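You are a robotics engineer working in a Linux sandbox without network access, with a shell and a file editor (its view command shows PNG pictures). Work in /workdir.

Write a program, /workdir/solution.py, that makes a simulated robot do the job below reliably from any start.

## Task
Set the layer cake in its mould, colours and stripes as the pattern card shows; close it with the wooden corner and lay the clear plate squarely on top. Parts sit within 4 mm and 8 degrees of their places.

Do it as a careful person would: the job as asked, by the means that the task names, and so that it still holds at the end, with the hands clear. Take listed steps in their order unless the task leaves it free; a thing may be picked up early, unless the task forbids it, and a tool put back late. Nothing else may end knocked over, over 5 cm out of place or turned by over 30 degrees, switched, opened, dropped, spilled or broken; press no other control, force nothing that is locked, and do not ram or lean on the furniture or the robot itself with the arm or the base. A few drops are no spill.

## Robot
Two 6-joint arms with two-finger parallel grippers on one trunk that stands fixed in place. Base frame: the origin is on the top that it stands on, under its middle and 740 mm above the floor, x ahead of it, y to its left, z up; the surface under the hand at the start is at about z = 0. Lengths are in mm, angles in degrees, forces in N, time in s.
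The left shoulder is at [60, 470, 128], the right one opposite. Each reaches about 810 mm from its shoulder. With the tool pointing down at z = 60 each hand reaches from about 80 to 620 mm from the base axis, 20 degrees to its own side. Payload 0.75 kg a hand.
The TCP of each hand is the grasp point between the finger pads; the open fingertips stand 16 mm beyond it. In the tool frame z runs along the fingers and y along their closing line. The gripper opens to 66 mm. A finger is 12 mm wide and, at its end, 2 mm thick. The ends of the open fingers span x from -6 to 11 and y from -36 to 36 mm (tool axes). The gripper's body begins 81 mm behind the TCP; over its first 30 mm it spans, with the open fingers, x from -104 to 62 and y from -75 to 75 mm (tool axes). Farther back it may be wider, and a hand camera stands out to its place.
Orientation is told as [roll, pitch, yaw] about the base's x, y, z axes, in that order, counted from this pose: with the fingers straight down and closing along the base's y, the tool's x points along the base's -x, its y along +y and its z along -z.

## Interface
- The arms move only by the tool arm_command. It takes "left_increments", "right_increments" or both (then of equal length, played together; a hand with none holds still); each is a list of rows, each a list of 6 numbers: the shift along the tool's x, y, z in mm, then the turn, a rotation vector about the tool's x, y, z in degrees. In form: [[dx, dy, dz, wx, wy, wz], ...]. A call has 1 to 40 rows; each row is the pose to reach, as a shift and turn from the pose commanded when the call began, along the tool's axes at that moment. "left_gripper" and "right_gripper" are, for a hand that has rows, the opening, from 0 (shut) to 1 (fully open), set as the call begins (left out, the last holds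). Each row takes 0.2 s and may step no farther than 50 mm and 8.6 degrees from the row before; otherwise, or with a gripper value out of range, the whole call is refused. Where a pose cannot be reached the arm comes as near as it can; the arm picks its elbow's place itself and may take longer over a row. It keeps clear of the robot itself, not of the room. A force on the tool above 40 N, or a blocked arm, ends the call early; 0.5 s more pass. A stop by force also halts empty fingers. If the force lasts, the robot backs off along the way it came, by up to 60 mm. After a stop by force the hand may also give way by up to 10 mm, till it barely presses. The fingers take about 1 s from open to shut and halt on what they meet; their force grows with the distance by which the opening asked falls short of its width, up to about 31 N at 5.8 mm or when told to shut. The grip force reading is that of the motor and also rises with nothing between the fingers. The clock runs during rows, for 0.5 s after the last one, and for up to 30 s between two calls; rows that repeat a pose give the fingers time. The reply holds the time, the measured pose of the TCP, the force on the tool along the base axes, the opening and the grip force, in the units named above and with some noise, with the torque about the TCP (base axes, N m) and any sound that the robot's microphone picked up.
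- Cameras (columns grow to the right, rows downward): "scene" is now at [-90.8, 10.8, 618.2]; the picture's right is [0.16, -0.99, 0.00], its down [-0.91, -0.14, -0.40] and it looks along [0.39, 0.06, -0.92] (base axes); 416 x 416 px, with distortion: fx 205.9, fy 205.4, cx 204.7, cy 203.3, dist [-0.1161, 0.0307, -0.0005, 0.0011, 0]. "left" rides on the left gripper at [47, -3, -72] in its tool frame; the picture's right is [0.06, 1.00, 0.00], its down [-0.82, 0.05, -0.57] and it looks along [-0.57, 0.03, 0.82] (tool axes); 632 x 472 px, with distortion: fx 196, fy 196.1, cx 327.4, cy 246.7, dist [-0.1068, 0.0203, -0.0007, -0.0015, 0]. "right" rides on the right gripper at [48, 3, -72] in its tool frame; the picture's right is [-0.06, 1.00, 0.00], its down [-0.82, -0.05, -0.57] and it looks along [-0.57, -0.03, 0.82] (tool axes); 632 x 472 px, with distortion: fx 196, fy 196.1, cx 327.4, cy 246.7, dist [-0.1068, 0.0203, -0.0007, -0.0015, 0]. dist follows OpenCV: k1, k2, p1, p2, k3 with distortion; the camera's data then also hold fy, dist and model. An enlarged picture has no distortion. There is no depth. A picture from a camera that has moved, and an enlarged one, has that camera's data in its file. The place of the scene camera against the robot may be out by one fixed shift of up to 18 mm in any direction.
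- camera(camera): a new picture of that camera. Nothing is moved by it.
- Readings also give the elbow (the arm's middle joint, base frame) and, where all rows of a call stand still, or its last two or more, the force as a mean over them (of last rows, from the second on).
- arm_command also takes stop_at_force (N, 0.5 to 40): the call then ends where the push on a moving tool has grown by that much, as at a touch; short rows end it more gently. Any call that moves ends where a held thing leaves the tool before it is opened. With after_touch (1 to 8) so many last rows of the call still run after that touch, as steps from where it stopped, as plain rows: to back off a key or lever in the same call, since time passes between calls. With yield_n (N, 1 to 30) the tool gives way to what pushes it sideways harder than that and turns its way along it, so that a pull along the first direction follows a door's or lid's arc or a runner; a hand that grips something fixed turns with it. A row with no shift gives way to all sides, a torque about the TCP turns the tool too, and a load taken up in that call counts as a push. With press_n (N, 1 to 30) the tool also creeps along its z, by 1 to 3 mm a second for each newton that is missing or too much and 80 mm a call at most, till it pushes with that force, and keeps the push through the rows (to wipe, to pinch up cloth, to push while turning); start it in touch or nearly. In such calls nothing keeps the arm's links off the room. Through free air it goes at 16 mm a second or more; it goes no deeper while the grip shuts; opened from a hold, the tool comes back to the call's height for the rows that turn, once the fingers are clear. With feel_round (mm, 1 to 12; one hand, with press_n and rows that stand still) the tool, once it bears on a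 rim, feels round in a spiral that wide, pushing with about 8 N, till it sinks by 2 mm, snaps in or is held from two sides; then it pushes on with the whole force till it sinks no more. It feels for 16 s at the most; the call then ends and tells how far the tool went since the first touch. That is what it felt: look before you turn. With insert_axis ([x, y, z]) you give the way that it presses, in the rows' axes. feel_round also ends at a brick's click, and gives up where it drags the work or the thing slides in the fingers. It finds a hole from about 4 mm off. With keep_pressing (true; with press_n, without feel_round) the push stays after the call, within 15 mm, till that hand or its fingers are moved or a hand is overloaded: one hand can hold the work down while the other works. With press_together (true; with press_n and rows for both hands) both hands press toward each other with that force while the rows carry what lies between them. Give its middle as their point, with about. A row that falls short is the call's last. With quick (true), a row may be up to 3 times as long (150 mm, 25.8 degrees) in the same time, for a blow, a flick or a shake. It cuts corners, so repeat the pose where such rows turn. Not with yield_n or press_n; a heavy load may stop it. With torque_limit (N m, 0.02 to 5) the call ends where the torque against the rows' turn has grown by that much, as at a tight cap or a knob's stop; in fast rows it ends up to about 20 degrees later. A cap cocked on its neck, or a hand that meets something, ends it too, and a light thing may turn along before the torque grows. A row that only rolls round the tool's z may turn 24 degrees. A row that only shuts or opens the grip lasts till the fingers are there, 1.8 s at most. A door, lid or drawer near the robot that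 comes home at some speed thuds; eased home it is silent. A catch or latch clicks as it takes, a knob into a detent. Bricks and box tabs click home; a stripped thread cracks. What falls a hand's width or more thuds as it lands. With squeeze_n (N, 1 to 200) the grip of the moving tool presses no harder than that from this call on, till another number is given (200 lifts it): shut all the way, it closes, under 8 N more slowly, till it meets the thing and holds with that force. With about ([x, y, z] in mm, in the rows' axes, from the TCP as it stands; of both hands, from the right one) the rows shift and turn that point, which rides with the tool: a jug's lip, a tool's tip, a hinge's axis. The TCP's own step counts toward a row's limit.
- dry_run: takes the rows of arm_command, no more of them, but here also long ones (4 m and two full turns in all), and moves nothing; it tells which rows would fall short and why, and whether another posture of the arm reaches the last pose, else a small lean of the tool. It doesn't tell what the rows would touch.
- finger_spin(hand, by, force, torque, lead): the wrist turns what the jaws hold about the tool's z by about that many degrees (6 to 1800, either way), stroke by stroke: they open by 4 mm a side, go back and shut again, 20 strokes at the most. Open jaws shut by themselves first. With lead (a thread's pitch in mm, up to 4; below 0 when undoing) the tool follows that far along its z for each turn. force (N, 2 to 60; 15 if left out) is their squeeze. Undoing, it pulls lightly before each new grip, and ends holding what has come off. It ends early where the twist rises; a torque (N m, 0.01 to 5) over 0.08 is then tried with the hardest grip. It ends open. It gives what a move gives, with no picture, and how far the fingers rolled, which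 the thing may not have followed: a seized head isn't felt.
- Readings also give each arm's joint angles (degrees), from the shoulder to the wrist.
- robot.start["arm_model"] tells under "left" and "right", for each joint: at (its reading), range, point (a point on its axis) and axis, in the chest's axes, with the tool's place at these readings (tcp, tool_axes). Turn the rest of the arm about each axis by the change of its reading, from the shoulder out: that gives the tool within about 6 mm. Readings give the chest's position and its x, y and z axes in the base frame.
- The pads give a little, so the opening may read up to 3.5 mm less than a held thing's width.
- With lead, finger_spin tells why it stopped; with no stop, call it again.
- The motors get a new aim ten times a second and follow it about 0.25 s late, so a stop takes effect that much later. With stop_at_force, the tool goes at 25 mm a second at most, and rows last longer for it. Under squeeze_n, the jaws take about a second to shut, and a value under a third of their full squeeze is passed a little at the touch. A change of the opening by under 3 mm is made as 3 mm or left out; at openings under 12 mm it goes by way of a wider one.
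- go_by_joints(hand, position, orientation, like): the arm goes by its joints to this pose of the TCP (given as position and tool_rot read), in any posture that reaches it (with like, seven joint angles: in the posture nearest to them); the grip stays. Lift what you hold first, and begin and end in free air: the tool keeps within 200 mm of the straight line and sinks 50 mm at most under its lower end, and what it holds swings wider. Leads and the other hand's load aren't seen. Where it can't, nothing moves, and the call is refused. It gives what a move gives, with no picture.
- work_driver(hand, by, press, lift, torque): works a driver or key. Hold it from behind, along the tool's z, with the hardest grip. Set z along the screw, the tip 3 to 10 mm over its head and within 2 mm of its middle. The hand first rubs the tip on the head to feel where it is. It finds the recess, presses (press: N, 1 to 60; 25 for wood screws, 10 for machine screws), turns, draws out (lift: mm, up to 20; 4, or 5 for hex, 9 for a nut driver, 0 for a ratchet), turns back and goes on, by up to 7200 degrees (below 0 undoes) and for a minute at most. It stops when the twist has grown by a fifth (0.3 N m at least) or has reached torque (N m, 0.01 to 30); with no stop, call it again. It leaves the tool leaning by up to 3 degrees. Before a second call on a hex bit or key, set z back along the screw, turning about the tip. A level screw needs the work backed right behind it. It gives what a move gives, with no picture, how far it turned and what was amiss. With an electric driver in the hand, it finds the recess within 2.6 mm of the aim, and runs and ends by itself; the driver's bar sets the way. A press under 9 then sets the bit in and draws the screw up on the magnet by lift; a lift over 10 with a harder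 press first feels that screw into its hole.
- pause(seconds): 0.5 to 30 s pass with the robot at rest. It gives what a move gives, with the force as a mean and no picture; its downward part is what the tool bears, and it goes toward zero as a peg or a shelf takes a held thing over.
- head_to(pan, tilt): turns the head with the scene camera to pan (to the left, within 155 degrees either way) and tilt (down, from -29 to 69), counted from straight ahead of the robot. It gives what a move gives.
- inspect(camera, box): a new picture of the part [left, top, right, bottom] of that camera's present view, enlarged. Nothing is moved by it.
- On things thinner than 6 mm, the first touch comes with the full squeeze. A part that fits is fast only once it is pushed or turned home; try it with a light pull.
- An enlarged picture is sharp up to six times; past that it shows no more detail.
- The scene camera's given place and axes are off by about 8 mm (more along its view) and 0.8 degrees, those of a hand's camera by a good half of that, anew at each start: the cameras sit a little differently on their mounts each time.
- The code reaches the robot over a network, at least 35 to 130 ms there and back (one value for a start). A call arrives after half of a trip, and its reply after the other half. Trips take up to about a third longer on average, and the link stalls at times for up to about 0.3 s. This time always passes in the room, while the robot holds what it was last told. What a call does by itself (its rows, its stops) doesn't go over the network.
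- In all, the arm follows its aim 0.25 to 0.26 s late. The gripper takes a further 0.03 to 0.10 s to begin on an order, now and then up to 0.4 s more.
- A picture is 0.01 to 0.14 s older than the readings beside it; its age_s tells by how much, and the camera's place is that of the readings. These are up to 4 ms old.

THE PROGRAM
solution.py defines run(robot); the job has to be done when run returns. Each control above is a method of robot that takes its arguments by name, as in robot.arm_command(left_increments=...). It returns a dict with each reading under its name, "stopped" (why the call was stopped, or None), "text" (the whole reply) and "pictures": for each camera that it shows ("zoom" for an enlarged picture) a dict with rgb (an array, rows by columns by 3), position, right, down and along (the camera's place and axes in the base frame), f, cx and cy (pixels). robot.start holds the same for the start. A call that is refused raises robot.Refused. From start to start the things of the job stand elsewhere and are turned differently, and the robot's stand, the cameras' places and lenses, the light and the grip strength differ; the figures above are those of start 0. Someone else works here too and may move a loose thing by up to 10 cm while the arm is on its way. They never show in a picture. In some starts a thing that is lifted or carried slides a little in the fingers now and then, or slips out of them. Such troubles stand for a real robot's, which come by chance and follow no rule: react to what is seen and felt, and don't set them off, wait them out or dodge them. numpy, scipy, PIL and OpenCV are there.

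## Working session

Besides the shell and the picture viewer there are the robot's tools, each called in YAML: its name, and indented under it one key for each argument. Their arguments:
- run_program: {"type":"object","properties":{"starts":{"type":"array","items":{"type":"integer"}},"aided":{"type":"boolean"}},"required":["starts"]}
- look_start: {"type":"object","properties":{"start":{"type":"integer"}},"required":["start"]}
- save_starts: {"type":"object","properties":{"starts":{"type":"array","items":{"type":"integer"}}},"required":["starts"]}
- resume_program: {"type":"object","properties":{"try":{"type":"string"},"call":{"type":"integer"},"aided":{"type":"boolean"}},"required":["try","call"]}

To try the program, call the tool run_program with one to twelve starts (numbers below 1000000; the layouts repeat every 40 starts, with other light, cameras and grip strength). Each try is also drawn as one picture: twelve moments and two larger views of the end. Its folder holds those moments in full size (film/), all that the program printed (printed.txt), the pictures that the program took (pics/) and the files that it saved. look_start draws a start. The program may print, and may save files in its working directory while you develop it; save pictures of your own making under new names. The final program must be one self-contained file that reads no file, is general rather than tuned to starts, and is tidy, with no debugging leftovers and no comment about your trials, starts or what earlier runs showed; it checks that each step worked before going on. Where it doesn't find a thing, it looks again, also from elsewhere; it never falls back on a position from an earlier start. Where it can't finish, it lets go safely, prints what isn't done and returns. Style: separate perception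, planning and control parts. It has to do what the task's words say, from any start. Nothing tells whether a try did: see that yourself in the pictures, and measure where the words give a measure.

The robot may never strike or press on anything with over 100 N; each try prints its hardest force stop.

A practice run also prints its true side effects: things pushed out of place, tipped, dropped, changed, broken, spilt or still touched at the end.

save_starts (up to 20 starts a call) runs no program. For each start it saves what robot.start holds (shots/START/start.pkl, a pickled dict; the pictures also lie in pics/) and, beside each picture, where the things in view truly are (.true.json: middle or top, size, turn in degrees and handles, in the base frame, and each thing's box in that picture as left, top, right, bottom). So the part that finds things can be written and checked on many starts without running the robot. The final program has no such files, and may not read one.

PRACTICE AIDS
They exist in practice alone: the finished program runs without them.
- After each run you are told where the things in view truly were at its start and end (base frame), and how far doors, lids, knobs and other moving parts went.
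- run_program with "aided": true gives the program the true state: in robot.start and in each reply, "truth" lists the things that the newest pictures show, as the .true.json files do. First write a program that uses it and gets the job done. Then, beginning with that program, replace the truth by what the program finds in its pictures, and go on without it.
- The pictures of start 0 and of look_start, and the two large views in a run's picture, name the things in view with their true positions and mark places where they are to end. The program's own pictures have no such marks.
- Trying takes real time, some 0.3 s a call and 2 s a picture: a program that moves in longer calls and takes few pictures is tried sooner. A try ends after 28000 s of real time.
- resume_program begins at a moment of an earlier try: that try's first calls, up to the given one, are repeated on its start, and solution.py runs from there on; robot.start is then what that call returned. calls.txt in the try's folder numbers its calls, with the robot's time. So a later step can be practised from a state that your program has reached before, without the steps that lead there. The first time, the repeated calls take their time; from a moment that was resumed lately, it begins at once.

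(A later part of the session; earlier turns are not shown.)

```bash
        goal = tip @ arm.hold
        self.travel(arm, raised(tip, CARRY_HEIGHT - TRAY_TOP), speed=110)
        for height in (25, 8):
            view = eye.view(wide=True)
            eye.locate_near(view, scene, tip[:3, 3])
            eye.check_hold(view, [])
            arm.move(raised(goal, height) @ inv(arm.hold), speed=60)
        arm.settle(raised(goal, 1.5) @ inv(arm.hold), within=2.0)
        self.let_go(arm, arm.gap + 16, rise=25)

    # The blocks

    def pick_block(self, transfer):
        arm, block, grasp = transfer.arm, transfer.block, transfer.grasp
        planned = block.pose
        self.travel(arm, above(block.pose @ grasp, max(35, CARRY_HEIGHT - block.level)), gap=transfer.gap)
        for height, speed in ((GRIP_DEPTH + 14, 110), (4, 50), (None, None)):
            self.look_at_block(arm, block, wide=speed == 110)
            change = step_between(planned, block.pose)
            if norm(change[:3]) > 6 or norm(change[3:]) > 15:
                raise Trouble(f"the {block.name} lies otherwise than planned for")
            if height:
                arm.move(above(block.pose @ grasp, height), speed=speed)
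        arm.settle(block.pose @ grasp, within=0.8)
        self.scene.loose.remove(block)
        self.take(arm, block)

    def set_block(self, transfer, cell):
        arm, block, setting, scene = transfer.arm, transfer.block, transfer.setting, self.scene
        turned = setting.heading - 90 * round(yaw_of(transfer.grasp @ DOWN) / 90)

        def tip_for(height, aside=0.0):
            foot = shift(*resting_place(scene, cell) - aside, FLOOR + height) @ leaning(setting) @ turn(z=turned)
            return scene.mould.pose @ foot @ inv(arm.hold)

        self.travel(arm, tip_for(CARRY_HEIGHT - FLOOR, 4), speed=110)
        self.look_at_mould(arm, wide=True, anew=True)
        arm.move(tip_for(BLOCK_HEIGHT + 8, 4), speed=50)
        self.look_at_mould(arm, anew=True)
        arm.move(tip_for(BLOCK_HEIGHT + 4, 4), tip_for(6, 3.5), speed=50)
        self.look_at_mould(arm)
        arm.move(tip_for(3, 1.5), speed=40)
        for _ in range(3):
            self.look_at_mould(arm)
            if arm.is_at(tip_for(0.6), 0.6, 1.0, 1.2, arm.hold[:3, 3]):
                break
            arm.settle(tip_for(0.6), 0.35, 0.8, 0.9, arm.hold[:3, 3])
        self.let_go(arm, BLOCK + 4.5)
        aimed = flat(*resting_place(scene, cell), FLOOR, turned)
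        self.enter(arm, block, cell, [shift(*aside) @ aimed for aside in ((0, 0), (-3, 0), (0, -3), (-6, 0), (0, -6))])

    def enter(self, arm, block, cell, guesses):
        """Counts a block as part of the cake if it is seen to stand in its cell."""
        self.scene.cake.pop(cell, None)
        measured = self.look_at_result(arm, block, guesses)
        if not fits_cell(self.scene, block, cell):
            raise Trouble(f"the {block.name} doesn't stand as it should")
        block.pose = self.scene.mould.pose @ flat(*measured[:2, 3], FLOOR, yaw_of(measured))
        self.scene.cake[cell] = block

    def push_home(self, cell):
        """Pushes a block that stands out from its neighbours up to them, with the tips of the shut fingers."""
        scene, block = self.scene, self.scene.cake[cell]
        for _ in range(3):
            pose = scene.in_mould(block)
            out = resting_place(scene, cell) - pose[:2, 3]
            if out.max() < 1.8 and abs(wrap(yaw_of(pose), 90)) < 4:
                return
            axis = int(out.argmax())
            arm, before, after = plan_push(self.arms, scene, cell, axis)
            if not arm:
                return
            self.travel(arm, raised(before, 55), gap=OPENING)
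            self.look_at_mould(arm, wide=True)
            arm.move(raised(before, 25), speed=60)
            self.look_at_mould(arm)
            arm.grip(0, rows=3)
            arm.settle(before, within=1.0)
            arm.settle(after, within=0.4)
            arm.move(before, raised(before, 25), speed=40)
            arm.move(raised(before, 55), gap=OPENING)
            home = flat(*pose[:2, 3] + out * np.eye(2)[axis], FLOOR, 90 * round(yaw_of(pose) / 90))
            self.enter(arm, block, cell, [home, nudged(pose, step_between(pose, home) / 2), pose])

    def lay_block(self, cell):
        transfer = plan_transfer(self.arms, self.scene, cell)
        if not transfer.arm:
            return self.relay(transfer.block)
        self.pick_block(transfer)
        self.set_block(transfer, cell)
        self.push_home(cell)

    def relay(self, block):
        """Brings a block to a bare place on a tray, and stands it up if that can be done in one go."""
        transfer = plan_relay(self.arms, self.scene, block)
        self.pick_block(transfer)
        self.put_down(transfer.arm)
        self.survey()

    def rescue(self, block, cell):
        """Takes a close look at a stray block, and leaves it, counts it into the cake or takes it away."""
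        scene = self.scene
        arm = self.look_from_above((*block.middle[:2], max(scene.clear_height() + 25, block.middle[2] + 70)))
        if not self.eyes[arm].make_out(self.eyes[arm].view(wide=True), scene, block):
            scene.loose.remove(block)
            raise Trouble(f"the {block.name} can't be made out")
        if fits_cell(scene, block, cell):
            scene.loose.remove(block)
            self.enter(arm, block, cell, [scene.in_mould(block)])
            self.push_home(cell)
        elif scene.is_stray(block):
            self.relay(block)

    # The wooden corner and the plate

    def fetch(self, part, grasps, goal):
        """Has an arm take the wooden corner or the plate and lift it, unless one holds it; returns that arm."""
        for arm in self.arms:
            if arm.held is part:
                return arm
        arm, grasp, gap = plan_part(self.arms, self.scene, part, grasps, LEG_WIDTH, goal)
        self.travel(arm, above(part.pose @ grasp, max(45, 90 - part.level)), gap=gap)
        for height in (30, 4):
            self.look_at_part(arm, part)
            arm.move(above(part.pose @ grasp, height), speed=70)
        self.look_at_part(arm, part)
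        arm.settle(part.pose @ grasp, within=0.7)
        self.take(arm, part)
        arm.move(raised(arm.tip, 25), speed=50)
        if not self.eyes[arm].check_hold(self.eyes[arm].view(wide=True), self.scene.set_in_mould(), anew=True):
            raise Trouble(f"the {part.name} hasn't come up with the fingers")
        return arm

    def close_mould(self):
        """Brings the corner in against the cake, sets its holes on the pins and lets it slide down them."""
        scene, corner = self.scene, self.scene.corner
        if corner not in scene.held and is_on_pins(scene):
            return self.press_corner()
        arm = self.fetch(corner, corner_grasps(), corner_over_pins(PIN_TOP - FLOOR))

        def tip_for(height, aside=0.0):
            return scene.mould.pose @ corner_over_pins(height, aside) @ inv(arm.hold)

        self.travel(arm, tip_for(CARRY_HEIGHT - FLOOR, 20), speed=90)
        for height, aside in ((34, 10), (PIN_TOP - FLOOR + 3, 3)):
            self.look_at_mould(arm, wide=True, anew=True)
            arm.move(tip_for(height, aside), speed=40)
        for _ in range(4):
            self.look_at_mould(arm, wide=True)
            goal, holes = tip_for(PIN_TOP - FLOOR + 2.5), apply(arm.hold, HOLES.mean(0))
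            if arm.is_at(goal, 0.45, 1.5, 1.5, holes):
                break
            arm.settle(goal, 0.3, 1.2, 1.2, holes)
        tips = apply(tip_for(0), finger_points(arm.gap))[:, 2].min()
        arm.move(raised(tip_for(0), max(FLOOR + BLOCK_HEIGHT + 1.2 - tips, PIN_TOP - FLOOR - 6)), speed=10)
        self.let_go(arm, LEG_WIDTH + 8, rise=25)
        self.check_corner(arm)

    def check_corner(self, arm):
        scene = self.scene
        guesses = [raised(CORNER_SEAT, height) for height in (0, 7, 14, 21)]
        guesses += [corner_over_pins(height, tip=tip) for tip in (-16, -8, 6) for height in (21, 14, 7)]
        miss = step_between(CORNER_SEAT, self.look_at_result(arm, scene.corner, guesses))
        scene.closed = norm(miss[:3]) < 3 and norm(miss[3:]) < 3.5

    def press_corner(self):
        """Presses the corner down its pins where it is highest."""
        scene, corner = self.scene, self.scene.corner
        tops = apply(corner.pose, [(*point, LEG_HEIGHT) for point in ((75, -13), (-13, 75), (-12, -12))])
        top = tops[tops[:, 2].argmax()]
        arm = self.look_from_above(top + (0, 0, 50))
        self.look_at_part(arm, corner)
        tip = arm.tip
        tip[:3, 3] = top
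        arm.move(raised(tip, 20), gap=0)
        arm.settle(raised(tip, 4), within=0.7)
        arm.press(raised(tip, FLOOR + LEG_HEIGHT - 4 - top[2]), 12.0)
        arm.move(raised(tip, 25), speed=40)
        arm.move(raised(tip, 50), gap=OPENING)
        self.check_corner(arm)

    def cover_cake(self):
        scene, plate = self.scene, self.scene.plate
        arm = self.fetch(plate, plate_grasps(), PLATE_SEAT)

        def tip_for(height):
            return scene.mould.pose @ raised(PLATE_SEAT, height) @ inv(arm.hold)

        self.travel(arm, tip_for(CARRY_HEIGHT - PLATE_SEAT[2, 3]), speed=90)
        for height in (8, 3):
            self.look_at_mould(arm, wide=True)
            arm.move(tip_for(height), speed=40)
        self.look_at_mould(arm, wide=True)
        arm.settle(tip_for(0.7), within=0.5, point=arm.hold[:3, 3])
        self.let_go(arm, 2 * KNOB_RADIUS + 14, rise=15)
        guesses = [shift(*aside) @ PLATE_SEAT for aside in [(0, 0), *circle(5, 6)]]
        miss = step_between(PLATE_SEAT, self.look_at_result(arm, plate, guesses))
        scene.covered = norm(miss[:3]) < 2.2 and norm(miss[3:]) < 4

    # The whole

    def advance(self):
        """Takes the step that is due."""
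        scene = self.scene
        cell = next((cell for cell in CELLS if cell not in scene.cake), None)
        strays = [block for block in scene.loose if not block.is_known or scene.is_stray(block)]
        laden = [arm for arm in self.arms if arm.held and (cell or arm.held.colour)]
        if laden:
            self.put_down(laden[0])
            self.survey()
        elif strays:
            self.rescue(max(strays, key=lambda block: block.middle[2]), cell)
        elif cell:
            self.lay_block(cell)
        elif not scene.closed:
            self.close_mould()
        else:
            self.cover_cake()

    def work(self):
        """Goes on step by step till all is done, and looks at everything anew after each mishap."""
        mishaps, is_surveyed = 0, False
        for _ in range(MOST_STEPS):
            try:
                if not self.is_prepared:
                    self.prepare()
                if not is_surveyed or not self.scene.undone():
                    self.survey()
                    if not self.scene.undone():
                        return
                is_surveyed = True
                self.advance()
            except Trouble as trouble:
                print(f"Looking again, as {trouble}.")
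                mishaps, is_surveyed = mishaps + 1, False
                if mishaps == MOST_MISHAPS:
                    return

    def withdraw(self):
        """Leaves the hands empty and clear."""
        for arm in self.arms:
            try:
                self.secure(arm)
                if arm.held:
                    self.put_down(arm)
                self.park(arm)
            except Trouble as trouble:
                print(f"The {arm.side} hand stays where it is, as {trouble}.")


def run(robot):
    job = Job(robot)
    job.work()
    job.withdraw()
    undone = job.scene.undone()
    print(f"Not done: {'; '.join(undone)}." if undone else "The cake is set, closed and covered.")
E
python - <<'E'
import os; os.chdir('/workdir')
exec(open('dev/ed.py').read())
f='src/70_arm.py'
sub(f,'''    def settle(self''','''    def is_at(self, goal, within, higher, lower, point):
        miss = apply(goal, point) - apply(self.tip, point)
        return norm(miss[:2]) <= within and -higher <= miss[2] <= lower

    def settle(self''')
sub(f,'''            miss = apply(goal, point) - apply(self.tip, point)
            is_level = -higher <= miss[2] <= lower
            if is_level and norm(miss[:2]) <= within:
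                return True
''','''            if self.is_at(goal, within, higher, lower, point):
                return
            miss = apply(goal, point) - apply(self.tip, point)
''')
sub(f,"moving = [3, 4] if is_level else","moving = [3, 4] if -higher <= miss[2] <= lower else")
sub(f,"self.joints + change])\n        return False\n","self.joints + change])\n")
sub(f,"at the goal; tells whether it could.","at the goal, or a little higher or lower.")
sub(f,'''    def grip(self''','''    def press(self, goal, force):
        """Goes toward the goal till the push has grown by that force."""
        step = step_between(self.tip, goal)
        aims = [nudged(self.aim, step * part) for part in np.linspace(0, 1, 21)[1:]]
        self.note(self.robot.arm_command(**self.rows(aims), stop_at_force=force))
        self.aim = None

    def grip(self''')
f='src/60_plan.py'
sub(f,"CARRY_HEIGHT = 86.0     # of the underside of what is carried\n","")
sub(f,"CORNER_DEPTH = 7.0 ","WOOD_SQUEEZE = 30.0\nCORNER_DEPTH = 7.0 ")
sub(f,"KNOB_DEPTH = 18.0\n","KNOB_DEPTH = 18.0\nMOST_STEPS, MOST_MISHAPS = 60, 14\n")
sub(f,"def corner_over_pins(height, aside=0.0):","def corner_over_pins(height, aside=0.0, tip=CORNER_TIP):")
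sub(f,"* CORNER_TIP / np.sqrt(2)","* tip / np.sqrt(2)")
sub(f,"def plan_part",'''def is_on_pins(scene):
    """Whether both holes of the wooden corner are well down their pins."""
    miss = apply(scene.in_mould(scene.corner), HOLES) - apply(CORNER_SEAT, HOLES)
    return bool(np.abs(miss[:, :2]).max() < 3 and miss[:, 2].max() < PIN_TOP - FLOOR - 5)


def plan_part''')
between(f,'''def plan_transfer''',"def put_down_pitches",'''def plan_transfer(arms, scene, cell):
    """Chooses the block for a cell so that the other cells of its colour can still be served.

    The transfer has no arm if that block has to be moved elsewhere first.
    """
    colour = scene.pattern[cell[0]][cell[1]][0]
    cells = [other for other in CELLS if other not in scene.cake and scene.pattern[other[0]][other[1]][0] == colour]
    blocks = [block for block in scene.loose if block.colour == colour]
    known = {}
    transfers = [[best_transfer(arms, scene, other, block, known) for block in blocks] for other in cells]
    costs = np.array([[min(transfer.cost, 1000) for transfer in row] for row in transfers])
    costs[0] *= 1.01
    return transfers[0][linear_sum_assignment(costs)[1][0]]


''')
sub('src/20_things.py',"OPENING = 66.0\n","OPENING = 66.0\nCARRY_HEIGHT = 86.0                     # of the underside of what is carried\n")
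f='src/55_eyes.py'
sub(f,"    def set_in_mould",'''    def is_stray(self, block):
        return lean_of(block.pose) > 8 or block.level > TRAY_TOP + 6 or self.is_on_mould(block)

    def clear_height(self):
        """The height at which things can be carried over all others."""
        top = max([thing.corners()[:, 2].max() for thing in self.things()], default=0.0)
        return max(CARRY_HEIGHT, top + 15)

    def undone(self):
        count = len(CELLS) - len(self.cake)
        steps = [(count, f"{count} blocks aren't in the mould"), (not self.closed, "the wooden corner isn't on"),
                 (not self.covered, "the plate isn't on top")]
        return [words for is_open, words in steps if is_open]

    def set_in_mould''')
sub(f,"    def locate_part",'''    def search(self, scene):
        """Looks for the things that the scene camera has missed."""
        view = self.view(wide=True)
        self.locate_near(view, scene, self.arm.tip[:3, 3] * (1, 1, 0))
        add_lacking_blocks(view, scene)
        masks = colour_masks(view)
        scene.corner = scene.corner or find_corner(view, masks, scene.mould) or find_fallen_corner(view, masks, scene)
        scene.plate = scene.plate or find_plate(view, masks, scene)

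    def locate_part''')
sub(f,"class Scene:","class Scene:")
f='src/30_fit.py'
sub(f,"    def distance(self",'''    def width(self, way):
        """How thick its thinnest solid is that way."""
        return min(np.ptp(apply(self.pose, solid.corners) @ way) for solid in self.solids)

    def distance(self''')
f='src/80_job.py'
sub(f,"width = thing.width(arm.tip[:3, 1])","width = thing.width(grasp[:3, 1])")
sub(f,"def take(self, arm, thing):","def take(self, arm, thing, grasp):")
sub(f,"self.take(arm, block)","self.take(arm, block, grasp)")
sub(f,"self.take(arm, part)","self.take(arm, part, grasp)")
sub('src/30_fit.py','''"""How thick its thinnest solid is that way."""
        return min(np.ptp(apply(self.pose, solid.corners) @ way)''','''"""How thick its thinnest solid is along a way given in its own axes."""
        return min(np.ptp(solid.corners @ way)''')
f='dev/debug.py'
sub(f,"log('PLAN', cell, r.arm.side","if r.arm: log('PLAN', cell, r.arm.side")
sub(f,"_grip = Arm.grip","""_pr = plan_relay
def plan_relay(arms, scene, block):
    t = time.process_time(); r = _pr(arms, scene, block); tip = block.pose @ r.grasp
    log('RELAY', r.arm.side, block.name, block.middle.round(), 'lean', round(lean_of(block.pose)), 'tip yaw', round(yaw_of(tip @ DOWN)), 'tilt', round(lean_of(tip)), r.gap, round(r.cost, 1), f't={time.process_time() - t:.1f}')
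    return r
_pp = plan_push
def plan_push(arms, scene, cell, axis):
    r = _pp(arms, scene, cell, axis); log('PUSH', cell, axis, r[0] and (r[0].side, round(yaw_of(r[1] @ DOWN)), round(lean_of(r[1])))); return r
_mo = HandEye.make_out
def make_out(self, view, scene, block):
    t = time.process_time(); was = block.middle; ok = _mo(self, view, scene, block)
    log('MAKEOUT', view.n, int(ok), block.name, was.round(), '->', block.middle.round(1), 'lean', round(lean_of(block.pose)), f'm={block.match:.2f} t={time.process_time() - t:.1f}')
    cv2.imwrite(f'looks/{view.n:03d}h.jpg', _overlay(view, [block], scene.around(block))); return ok
HandEye.make_out = make_out
_settle = Arm.settle
def settle(self, goal, within=0.4, higher=1.0, lower=1.0, point=(0, 0, 0)):
    n = _CALLS[0]; _settle(self, goal, within, higher, lower, point)
    log('   settle', _CALLS[0] - n, apply(self.tip, point) - apply(goal, point), step_between(goal, self.tip)[3:])
Arm.settle = settle
_M = open('moves.txt', 'w'); _fl = Friction.learn
def flearn(self, way, miss):
    a = [a for a in _JOB[0].arms if a.friction is self][0]
    print(a.side, _CLOCK[0], *np.r_[a.joints, way, miss, (self.learnt + self.recent).ravel(), a.chain.radius(a.read)].round(3), file=_M); _M.flush(); _fl(self, way, miss)
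Friction.learn = flearn
_grip = Arm.grip""")
sub(f,"'cover_cake', 'put_down')","'cover_cake', 'put_down', 'rescue')")
between(f,"        s = self.scene; s.mould.name","        def once()","""        s = self.scene
        if s.corner: s.corner.solids = corner_body(s.corner.pose).solids
        for b in s.held:
            if b.colour: b.solids = block_body(b.pose, b.colour).solids
""")
sub(f,"    if self.held and gap > self.gap and job.scene.mould:\n        p = inv(job.scene.mould.pose) @ self.tip @ self.hold; log('  release at', p[:3, 3], 'lean', round(lean_of(p), 1), 'yaw', round(wrap(yaw_of(p), 90), 1))\n","")
E
sh dev/build.sh; cat > dev/t13.py <<'E'
from lib import *
import time,lib
for s in range(12,24):
    f=sorted(glob.glob(f'../runs/021_start{s}/looks/*head.pkl'))[0][:-8]
    v,_=load_head(f); H=HeadEye(None); H.view=lambda a:v; sc=Scene(); t=time.time(); H.survey(sc,0)
    print(s,sc.missing(),len(sc.loose),min(b.match for b in sc.loose).__round__(2),[b.name for b in sc.loose if not b.is_known or sc.is_stray(b)],len(sc.spots),sc.plate.place.round(),round(time.time()-t,1))
E
cd dev; python t13.py
```

```text
12 [] 16 0.93 [] 38 [ 69. 248.   0.] 4.9
13 [] 16 0.91 [] 60 [ 69. 274.   0.] 4.9
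14 [] 16 0.86 [] 35 [ 49. 112.   0.] 4.8
15 [] 16 0.86 [] 53 [ 97. 259.   0.] 4.9
16 [] 16 0.93 [] 40 [ 14. 230.   0.] 5.6
17 [] 16 0.8 [] 65 [111. 260.   0.] 4.1
18 [] 16 0.86 [] 49 [ 48. 238.   0.] 4.7
19 [] 16 0.83 [] 28 [ 31. 256.   0.] 4.3
20 [] 16 0.89 [] 42 [ 87. 138.   0.] 4.6
21 [] 16 0.94 [] 36 [122. 154.   0.] 5.3
22 [] 16 0.93 [] 53 [ 38. 147.   0.] 5.0
23 [] 16 0.94 [] 35 [ 75. 148.   0.] 4.9
```

```bash
cd /workdir && wc -l src/*.py dev/debug.py solution.py && ls runs | tail -20
```

```text
   140 src/10_geometry.py
    27 src/20_things.py
   354 src/30_fit.py
    83 src/40_models.py
   321 src/50_survey.py
   277 src/55_eyes.py
   318 src/60_plan.py
   210 src/70_arm.py
   405 src/80_job.py
   171 dev/debug.py
  2306 solution.py
  4612 total
016_start10
016_start8
017_start10
018_start10
019_start10
019_start8
020_start8
021_start12
021_start13
021_start14
021_start15
021_start16
021_start17
021_start18
021_start19
021_start20
021_start21
021_start22
021_start23
022_start21
```

```bash
cd /workdir && cat src/10_geometry.py src/20_things.py
```

```text
import copy
from collections import namedtuple
from itertools import product

import numpy as np
import cv2
from scipy.linalg import block_diag
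from scipy.ndimage import gaussian_filter1d
from scipy.optimize import linear_sum_assignment
from scipy.spatial import ConvexHull
from scipy.spatial.transform import Rotation

# ----------------------------------------------------------------------------------------------
# Geometry: poses are 4 x 4 matrices, lengths are in mm, angles in degrees
# ----------------------------------------------------------------------------------------------

RAD = np.pi / 180
DOWN = np.diag([-1.0, 1.0, -1.0, 1.0])


def shift(x=0.0, y=0.0, z=0.0):
    pose = np.eye(4)
    pose[:3, 3] = x, y, z
    return pose


def turn(x=0.0, y=0.0, z=0.0):
    pose = np.eye(4)
    pose[:3, :3] = Rotation.from_rotvec([x, y, z], degrees=True).as_matrix()
    return pose


def flat(x, y, z, yaw):
    return shift(x, y, z) @ turn(z=yaw)


def raised(pose, height):
    return shift(z=height) @ pose


def inv(pose):
    return np.linalg.inv(pose)


def apply(pose, points):
    return np.asarray(points, float) @ pose[:3, :3].T + pose[:3, 3]


def nudged(pose, step):
    """The pose shifted by step[:3] and turned about its own origin by step[3:], in outer axes."""
    out = turn(*step[3:]) @ pose
    out[:3, 3] = pose[:3, 3] + step[:3]
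    return out


def step_between(a, b):
    """The step with nudged(a, step) == b."""
    spin = Rotation.from_matrix(b[:3, :3] @ a[:3, :3].T).as_rotvec(degrees=True)
    return np.r_[b[:3, 3] - a[:3, 3], spin]


def yaw_of(pose):
    return np.degrees(np.arctan2(pose[1, 0] - pose[0, 1], pose[0, 0] + pose[1, 1]))


def lean_of(pose):
    return np.degrees(np.arccos(min(1.0, abs(pose[2, 2]))))


def wrap(angle, period=360.0):
    return (angle + period / 2) % period - period / 2


def norm(vector):
    return float(np.linalg.norm(vector))


def skew(vector):
    x, y, z = vector
    return np.array([[0.0, -z, y], [z, 0.0, -x], [-y, x, 0.0]])


def lever(arm):
    """Turns a step about one point into the same step about the point that lies arm from it."""
    matrix = np.eye(6)
    matrix[:3, 3:] = -skew(arm) * RAD
    return matrix


class Trouble(Exception):
    """A step didn't work; the message tells how."""


class Chain:
    """The kinematics of an arm, from the model that the robot gives."""

    def __init__(self, model, chest):
        self.turning = [k for k, (low, high) in enumerate(model["range"]) if high > low]
        self.rest, self.limits, points, axes = (np.array(model[key], float)[self.turning]
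                                                for key in ("at", "range", "point", "axis"))
        self.points = points + chest
        self.axes = axes / np.linalg.norm(axes, axis=1, keepdims=True)
        self.skews = np.array([skew(axis) for axis in self.axes])
        self.tool = shift(*np.add(model["tcp"], chest))
        self.tool[:3, :3] = Rotation.from_matrix(np.array(model["tool_axes"]).T).as_matrix()
        self.length = norm(self.points[2] - self.points[1]) + norm(self.points[4] - self.points[2])
        self.wrist_length = norm(self.tool[:3, 3] - self.points[4])

    def forward(self, joints):
        """The tool's pose, and its step for a degree of each joint."""
        angles = ((joints - self.rest) * RAD)[:, None, None]
        spins = np.eye(3) + np.sin(angles) * self.skews + (1 - np.cos(angles)) * self.skews @ self.skews
        pose, axes, points = np.eye(4), np.empty((6, 3)), np.empty((6, 3))
        for k, (spin, point) in enumerate(zip(spins, self.points)):
            axes[k], points[k] = pose[:3, :3] @ self.axes[k], pose[:3, :3] @ point + pose[:3, 3]
            pose[:3, 3] = points[k] - pose[:3, :3] @ spin @ point
            pose[:3, :3] = pose[:3, :3] @ spin
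        pose = pose @ self.tool
        return pose, np.vstack([np.cross(axes, pose[:3, 3] - points).T * RAD, axes.T])

    def solve(self, pose, seed=None):
        """The joint angles for a pose of the tool, or None."""
        joints = np.array(self.rest if seed is None else seed)
        for _ in range(25):
            now, jacobian = self.forward(joints)
            miss = step_between(now, pose)
            if np.abs(miss).max() < 0.002:
                return wrap(joints)
            change = np.linalg.solve(jacobian.T @ jacobian + 1e-4 * np.eye(6), jacobian.T @ miss)
            change[:5] /= max(1.0, np.abs(change[:5]).max() / 20)
            joints = joints + change
        return None

    def room(self, joints):
        """How many degrees the joints are clear of their limits."""
        return float(min((joints - self.limits[:, 0]).min(), (self.limits[:, 1] - joints).min()))

    def radius(self, pose):
        """The tool's level distance from the shoulder."""
        return norm((pose[:3, 3] - self.points[1])[:2])

# ----------------------------------------------------------------------------------------------
# The things of the job. The mould's axes: x toward its back wall, y toward its left wall.
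# ----------------------------------------------------------------------------------------------

BLOCK, BLOCK_HEIGHT = 27.0, 40.0
STRIPE_FROM, STRIPE_TO = 3.24, 7.02     # the cream layers, from a block's middle
PITCH = 27.6                            # from block to block in the cake
RESTS = [turn(), turn(x=90), turn(y=90)]  # a block upright, and on either kind of side
LEANS = [tilt for angle in range(15, 90, 15) for tilt in (turn(x=angle), turn(y=angle), turn(x=90) @ turn(z=angle))]
TRAY_TOP = 7.0
SLAB_HALF, SLAB_FOOT, FLOOR = 89.7, 4.5, 26.0
WALL_INSIDE, WALL_OUTSIDE, WALL_END, WALL_TOP = 56.2, 71.9, 73.4, 52.0
LEG_LENGTH, LEG_WIDTH, LEG_HEIGHT = 111.0, 17.9, 26.0
HOLES = np.array([(88.3, -LEG_WIDTH / 2, 0), (-LEG_WIDTH / 2, 88.3, 0)])  # from the wooden corner's inner angle
HOLE_RADIUS = 3.7
CORNER_SEAT = shift(-55.6, -55.6, FLOOR)  # the wooden corner's pose in the closed mould
PIN_TOP = 47.0
PLATE_HALF, PLATE_THICKNESS = 56.5, 4.0
PLATE_SEAT = shift(z=FLOOR + BLOCK_HEIGHT)
KNOB_RADIUS, KNOB_TOP = 9.0, 29.0
OPENING = 66.0
CARRY_HEIGHT = 86.0                     # of the underside of what is carried
CELLS = list(product(range(4), repeat=2))  # (row from the back, column from the left)

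TABLE, WHITE, WOOD, CREAM, BLACK = (74, 122, 119), (195, 195, 190), (196, 155, 95), (220, 205, 152), (38, 40, 40)
CAKE = {"red": (168, 56, 53), "orange": (203, 117, 47), "green": (75, 135, 52), "purple": (92, 62, 135)}
```

```bash
cd /workdir && cat src/80_job.py
```

```text
# ----------------------------------------------------------------------------------------------
# Control, part 2: the steps of the job
# ----------------------------------------------------------------------------------------------

class Job:
    def __init__(self, robot):
        self.arms = [Arm(robot, side) for side in ("left", "right")]
        self.eyes = {arm: HandEye(robot, arm) for arm in self.arms}
        self.head = HeadEye(robot)
        self.scene = Scene()
        self.is_prepared = False

    # Getting about

    def travel(self, arm, goal, speed=160.0, gap=None):
        """Takes a hand straight up, till it and its load are above all things, and over to the goal."""
        for other in self.arms:
            if other is not arm:
                self.park(other)
        self.cross(arm, goal, speed, gap)

    def cross(self, arm, goal, speed=160.0, gap=None):
        lowest = arm.held_level() if arm.held else arm.tip[2, 3] - 15
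        clear = self.scene.clear_height()
        start = above(arm.tip, max(0.0, clear - lowest))
        if lowest < clear - 8:
            arm.move(start, speed=70)
        extra = clear - CARRY_HEIGHT
        over = route(start, raised(goal, extra))
        arm.move(*over, *([goal] if extra else []), speed=speed, gap=gap)

    def park(self, arm):
        """Takes a hand to its side, out of the other hand's way and of the scene camera's view."""
        goal = shift(230, 470 if arm.side == "left" else -470, 190) @ DOWN
        if norm(arm.tip[:3, 3] - goal[:3, 3]) > 40:
            self.cross(arm, goal)

    def look_from_above(self, place):
        """Has the arm that does it most easily hover over a place with open fingers; returns that arm."""
        choices = [(arm, shift(*place) @ turn(z=yaw) @ turn(y=pitch) @ DOWN, (pitch / 10) ** 2 + abs(yaw) / 45)
                   for arm in self.arms if not arm.held for yaw in (0, -60, 60) for pitch in (0, -20)]
        arm, tip, cost = min(((arm, tip, cost + strain(arm, self.scene, tip, 0)) for arm, tip, cost in choices),
                             key=lambda choice: choice[2])
        if cost == np.inf:
            raise Trouble(f"no hand can look at {np.round(place)}")
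        self.travel(arm, tip, gap=OPENING)
        return arm

    # Looking

    def prepare(self):
        for arm in self.arms:
            self.park(arm)
            for gap in (60, 45, 30):
                arm.grip(gap)
                if self.eyes[arm].find_fingers():
                    break
            else:
                raise Trouble(f"the {arm.side} fingers can't be made out")
        self.is_prepared = True

    def survey(self):
        """Clears the view and finds all things anew, from other angles and with a hand's camera if need be."""
        scene = self.scene
        for arm in self.arms:
            self.secure(arm)
            self.park(arm)
            arm.drift.forget_latest()
            if arm.held:
                self.eyes[arm].check_hold(self.eyes[arm].view(wide=not arm.held.colour), [])
        for attempt in range(len(self.head.AIMS)):
            try:
                self.head.survey(scene, attempt)
            except Trouble:
                if attempt == len(self.head.AIMS) - 1:
                    raise
                continue
            if not scene.missing():
                return
        for y in (0, 200, -200, 380, -380) if scene.backdrop is not None else []:
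            self.eyes[self.look_from_above((scene.mould.place[0] + 30, scene.mould.place[1] * (y == 0) + y, 160))].search(scene)
            if not scene.missing():
                return
        raise Trouble(f"the {' and the '.join(scene.missing())} can't be found")

    def look_at_block(self, arm, block, wide=False):
        eye = self.eyes[arm]
        if not eye.locate_block(eye.view(wide), self.scene, block):
            raise Trouble(f"the {block.name} isn't where it was")

    def look_at_part(self, arm, part):
        eye = self.eyes[arm]
        if not eye.locate_part(eye.view(wide=True), self.scene, part):
            raise Trouble(f"the {part.name} isn't where it was")

    def look_at_mould(self, arm, wide=False, anew=False, others=()):
        eye = self.eyes[arm]
        view = eye.view(wide)
        if not eye.locate_mould(view, self.scene, others):
            raise Trouble("the mould isn't where it was")
        if arm.held and not eye.check_hold(view, self.scene.set_in_mould(), anew):
            raise Trouble(f"the {arm.held.name} doesn't lie in the fingers as it did")
        return view

    def look_at_result(self, arm, thing, guesses):
        """Measures how a thing lies in the mould that should lie there as one of the guesses has it."""
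        thing.pose = self.scene.mould.pose @ guesses[0]
        view = self.look_at_mould(arm, wide=not thing.colour, others=[thing])
        if not self.eyes[arm].find_in_mould(view, self.scene, thing, [self.scene.mould.pose @ pose for pose in guesses]):
            raise Trouble(f"the {thing.name} isn't where it was set")
        return self.scene.in_mould(thing)

    # Taking and letting go

    def take(self, arm, thing, grasp):
        arm.held, arm.hold, arm.source = thing, inv(arm.tip) @ thing.pose, thing.pose
        self.scene.held.add(thing)
        width = thing.width(grasp[:3, 1])
        arm.grip(0, squeeze=CAKE_SQUEEZE if thing.colour else WOOD_SQUEEZE, rows=3)
        if not width - 7 < arm.gap < width + 2:
            raise Trouble(f"the fingers didn't shut on the {thing.name}")

    def let_go(self, arm, gap, rise=18.0):
        """Opens the fingers to the gap, and fully once they have risen clear."""
        self.scene.held.discard(arm.held)
        arm.held = None
        arm.grip(gap, rows=2)
        arm.move(raised(arm.tip, rise), speed=25)
        arm.move(raised(arm.tip, 30), gap=OPENING)

    def secure(self, arm):
        """After a mishap: lets go of a thing that has hardly been lifted, or else feels whether it is still held."""
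        if arm.held:
            arm.held.pose = arm.tip @ arm.hold
            if norm(arm.held.place - arm.source[:3, 3]) < 8:
                return self.let_go(arm, arm.gap + 10)
            arm.grip(0, rows=2)
            if arm.gap < 8:
                self.scene.held.discard(arm.held)
                arm.held = None

    def put_down(self, arm):
        """Sets what is held on a bare place: a block on a tray, a part on the table."""
        thing, scene, eye = arm.held, self.scene, self.eyes[arm]
        tip = plan_put_down(arm, scene, thing, arm.hold)[0] if thing.colour else plan_put_back(arm, scene)
        if tip is None:
            raise Trouble(f"there is no room to put the {thing.name} down")
        goal = tip @ arm.hold
        self.travel(arm, raised(tip, CARRY_HEIGHT - TRAY_TOP), speed=110)
        for height in (25, 8):
            view = eye.view(wide=True)
            eye.locate_near(view, scene, tip[:3, 3])
            eye.check_hold(view, [])
            arm.move(raised(goal, height) @ inv(arm.hold), speed=60)
        arm.settle(raised(goal, 1.5) @ inv(arm.hold), within=2.0)
        self.let_go(arm, arm.gap + 16, rise=25)

    # The blocks

    def pick_block(self, transfer):
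        arm, block, grasp = transfer.arm, transfer.block, transfer.grasp
        planned = block.pose
        self.travel(arm, above(block.pose @ grasp, max(35, CARRY_HEIGHT - block.level)), gap=transfer.gap)
        for height, speed in ((GRIP_DEPTH + 14, 110), (4, 50), (None, None)):
            self.look_at_block(arm, block, wide=speed == 110)
            change = step_between(planned, block.pose)
            if norm(change[:3]) > 6 or norm(change[3:]) > 15:
                raise Trouble(f"the {block.name} lies otherwise than planned for")
            if height:
                arm.move(above(block.pose @ grasp, height), speed=speed)
        arm.settle(block.pose @ grasp, within=0.8)
        self.scene.loose.remove(block)
        self.take(arm, block, grasp)

    def set_block(self, transfer, cell):
        arm, block, setting, scene = transfer.arm, transfer.block, transfer.setting, self.scene
        turned = setting.heading - 90 * round(yaw_of(transfer.grasp @ DOWN) / 90)

        def tip_for(height, aside=0.0):
            foot = shift(*resting_place(scene, cell) - aside, FLOOR + height) @ leaning(setting) @ turn(z=turned)
            return scene.mould.pose @ foot @ inv(arm.hold)

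        self.travel(arm, tip_for(CARRY_HEIGHT - FLOOR, 4), speed=110)
        self.look_at_mould(arm, wide=True, anew=True)
        arm.move(tip_for(BLOCK_HEIGHT + 8, 4), speed=50)
        self.look_at_mould(arm, anew=True)
        arm.move(tip_for(BLOCK_HEIGHT + 4, 4), tip_for(6, 3.5), speed=50)
        self.look_at_mould(arm)
        arm.move(tip_for(3, 1.5), speed=40)
        for _ in range(3):
            self.look_at_mould(arm)
            if arm.is_at(tip_for(0.6), 0.6, 1.0, 1.2, arm.hold[:3, 3]):
                break
            arm.settle(tip_for(0.6), 0.35, 0.8, 0.9, arm.hold[:3, 3])
        self.let_go(arm, BLOCK + 4.5)
        aimed = flat(*resting_place(scene, cell), FLOOR, turned)
        self.enter(arm, block, cell, [shift(*aside) @ aimed for aside in ((0, 0), (-3, 0), (0, -3), (-6, 0), (0, -6))])

    def enter(self, arm, block, cell, guesses):
        """Counts a block as part of the cake if it is seen to stand in its cell."""
        self.scene.cake.pop(cell, None)
        measured = self.look_at_result(arm, block, guesses)
        if not fits_cell(self.scene, block, cell):
            raise Trouble(f"the {block.name} doesn't stand as it should")
        block.pose = self.scene.mould.pose @ flat(*measured[:2, 3], FLOOR, yaw_of(measured))
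        self.scene.cake[cell] = block

    def push_home(self, cell):
        """Pushes a block that stands out from its neighbours up to them, with the tips of the shut fingers."""
        scene, block = self.scene, self.scene.cake[cell]
        for _ in range(3):
            pose = scene.in_mould(block)
            out = resting_place(scene, cell) - pose[:2, 3]
            if out.max() < 1.8 and abs(wrap(yaw_of(pose), 90)) < 4:
                return
            axis = int(out.argmax())
            arm, before, after = plan_push(self.arms, scene, cell, axis)
            if not arm:
                return
            self.travel(arm, raised(before, 55), gap=OPENING)
            self.look_at_mould(arm, wide=True)
            arm.move(raised(before, 25), speed=60)
            self.look_at_mould(arm)
            arm.grip(0, rows=3)
            arm.settle(before, within=1.0)
            arm.settle(after, within=0.4)
            arm.move(before, raised(before, 25), speed=40)
            arm.move(raised(before, 55), gap=OPENING)
            home = flat(*pose[:2, 3] + out * np.eye(2)[axis], FLOOR, 90 * round(yaw_of(pose) / 90))
            self.enter(arm, block, cell, [home, nudged(pose, step_between(pose, home) / 2), pose])

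    def lay_block(self, cell):
        transfer = plan_transfer(self.arms, self.scene, cell)
        if not transfer.arm:
            return self.relay(transfer.block)
        self.pick_block(transfer)
        self.set_block(transfer, cell)
        self.push_home(cell)

    def relay(self, block):
        """Brings a block to a bare place on a tray, and stands it up if that can be done in one go."""
        transfer = plan_relay(self.arms, self.scene, block)
        self.pick_block(transfer)
        self.put_down(transfer.arm)
        self.survey()

    def rescue(self, block, cell):
        """Takes a close look at a stray block, and leaves it, counts it into the cake or takes it away."""
        scene = self.scene
        arm = self.look_from_above((*block.middle[:2], max(scene.clear_height() + 25, block.middle[2] + 70)))
        if not self.eyes[arm].make_out(self.eyes[arm].view(wide=True), scene, block):
            scene.loose.remove(block)
            raise Trouble(f"the {block.name} can't be made out")
        if fits_cell(scene, block, cell):
            scene.loose.remove(block)
            self.enter(arm, block, cell, [scene.in_mould(block)])
            self.push_home(cell)
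        elif scene.is_stray(block):
            self.relay(block)

    # The wooden corner and the plate

    def fetch(self, part, grasps, goal):
        """Has an arm take the wooden corner or the plate and lift it, unless one holds it; returns that arm."""
        for arm in self.arms:
            if arm.held is part:
                return arm
        arm, grasp, gap = plan_part(self.arms, self.scene, part, grasps, LEG_WIDTH, goal)
        self.travel(arm, above(part.pose @ grasp, max(45, 90 - part.level)), gap=gap)
        for height in (30, 4):
            self.look_at_part(arm, part)
            arm.move(above(part.pose @ grasp, height), speed=70)
        self.look_at_part(arm, part)
        arm.settle(part.pose @ grasp, within=0.7)
        self.take(arm, part, grasp)
        arm.move(raised(arm.tip, 25), speed=50)
        if not self.eyes[arm].check_hold(self.eyes[arm].view(wide=True), self.scene.set_in_mould(), anew=True):
            raise Trouble(f"the {part.name} hasn't come up with the fingers")
        return arm

    def close_mould(self):
        """Brings the corner in against the cake, sets its holes on the pins and lets it slide down them."""
        scene, corner = self.scene, self.scene.corner
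        if corner not in scene.held and is_on_pins(scene):
            return self.press_corner()
        arm = self.fetch(corner, corner_grasps(), corner_over_pins(PIN_TOP - FLOOR))

        def tip_for(height, aside=0.0):
            return scene.mould.pose @ corner_over_pins(height, aside) @ inv(arm.hold)

        self.travel(arm, tip_for(CARRY_HEIGHT - FLOOR, 20), speed=90)
        for height, aside in ((34, 10), (PIN_TOP - FLOOR + 3, 3)):
            self.look_at_mould(arm, wide=True, anew=True)
            arm.move(tip_for(height, aside), speed=40)
        for _ in range(4):
            self.look_at_mould(arm, wide=True)
            goal, holes = tip_for(PIN_TOP - FLOOR + 2.5), apply(arm.hold, HOLES.mean(0))
            if arm.is_at(goal, 0.45, 1.5, 1.5, holes):
                break
            arm.settle(goal, 0.3, 1.2, 1.2, holes)
        tips = apply(tip_for(0), finger_points(arm.gap))[:, 2].min()
        arm.move(raised(tip_for(0), max(FLOOR + BLOCK_HEIGHT + 1.2 - tips, PIN_TOP - FLOOR - 6)), speed=10)
        self.let_go(arm, LEG_WIDTH + 8, rise=25)
        self.check_corner(arm)

    def check_corner(self, arm):
        scene = self.scene
        guesses = [raised(CORNER_SEAT, height) for height in (0, 7, 14, 21)]
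        guesses += [corner_over_pins(height, tip=tip) for tip in (-16, -8, 6) for height in (21, 14, 7)]
        miss = step_between(CORNER_SEAT, self.look_at_result(arm, scene.corner, guesses))
        scene.closed = norm(miss[:3]) < 3 and norm(miss[3:]) < 3.5

    def press_corner(self):
        """Presses the corner down its pins where it is highest."""
        scene, corner = self.scene, self.scene.corner
        tops = apply(corner.pose, [(*point, LEG_HEIGHT) for point in ((75, -13), (-13, 75), (-12, -12))])
        top = tops[tops[:, 2].argmax()]
        arm = self.look_from_above(top + (0, 0, 50))
        self.look_at_part(arm, corner)
        tip = arm.tip
        tip[:3, 3] = top
        arm.move(raised(tip, 20), gap=0)
        arm.settle(raised(tip, 4), within=0.7)
        arm.press(raised(tip, FLOOR + LEG_HEIGHT - 4 - top[2]), 12.0)
        arm.move(raised(tip, 25), speed=40)
        arm.move(raised(tip, 50), gap=OPENING)
        self.check_corner(arm)

    def cover_cake(self):
        scene, plate = self.scene, self.scene.plate
        arm = self.fetch(plate, plate_grasps(), PLATE_SEAT)

        def tip_for(height):
            return scene.mould.pose @ raised(PLATE_SEAT, height) @ inv(arm.hold)

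        self.travel(arm, tip_for(CARRY_HEIGHT - PLATE_SEAT[2, 3]), speed=90)
        for height in (8, 3):
            self.look_at_mould(arm, wide=True)
            arm.move(tip_for(height), speed=40)
        self.look_at_mould(arm, wide=True)
        arm.settle(tip_for(0.7), within=0.5, point=arm.hold[:3, 3])
        self.let_go(arm, 2 * KNOB_RADIUS + 14, rise=15)
        guesses = [shift(*aside) @ PLATE_SEAT for aside in [(0, 0), *circle(5, 6)]]
        miss = step_between(PLATE_SEAT, self.look_at_result(arm, plate, guesses))
        scene.covered = norm(miss[:3]) < 2.2 and norm(miss[3:]) < 4

    # The whole

    def advance(self):
        """Takes the step that is due."""
        scene = self.scene
        cell = next((cell for cell in CELLS if cell not in scene.cake), None)
        strays = [block for block in scene.loose if not block.is_known or scene.is_stray(block)]
        laden = [arm for arm in self.arms if arm.held and (cell or arm.held.colour)]
        if laden:
            self.put_down(laden[0])
            self.survey()
        elif strays:
            self.rescue(max(strays, key=lambda block: block.middle[2]), cell)
        elif cell:
            self.lay_block(cell)
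        elif not scene.closed:
            self.close_mould()
        else:
            self.cover_cake()

    def work(self):
        """Goes on step by step till all is done, and looks at everything anew after each mishap."""
        mishaps, is_surveyed = 0, False
        for _ in range(MOST_STEPS):
            try:
                if not self.is_prepared:
                    self.prepare()
                if not is_surveyed or not self.scene.undone():
                    self.survey()
                    if not self.scene.undone():
                        return
                is_surveyed = True
                self.advance()
            except Trouble as trouble:
                print(f"Looking again, as {trouble}.")
                mishaps, is_surveyed = mishaps + 1, False
                if mishaps == MOST_MISHAPS:
                    return

    def withdraw(self):
        """Leaves the hands empty and clear."""
        for arm in self.arms:
            try:
                self.secure(arm)
                if arm.held:
                    self.put_down(arm)
                self.park(arm)
            except Trouble as trouble:
                print(f"The {arm.side} hand stays where it is, as {trouble}.")


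def run(robot):
    job = Job(robot)
    job.work()
    job.withdraw()
    undone = job.scene.undone()
    print(f"Not done: {'; '.join(undone)}." if undone else "The cake is set, closed and covered.")
```

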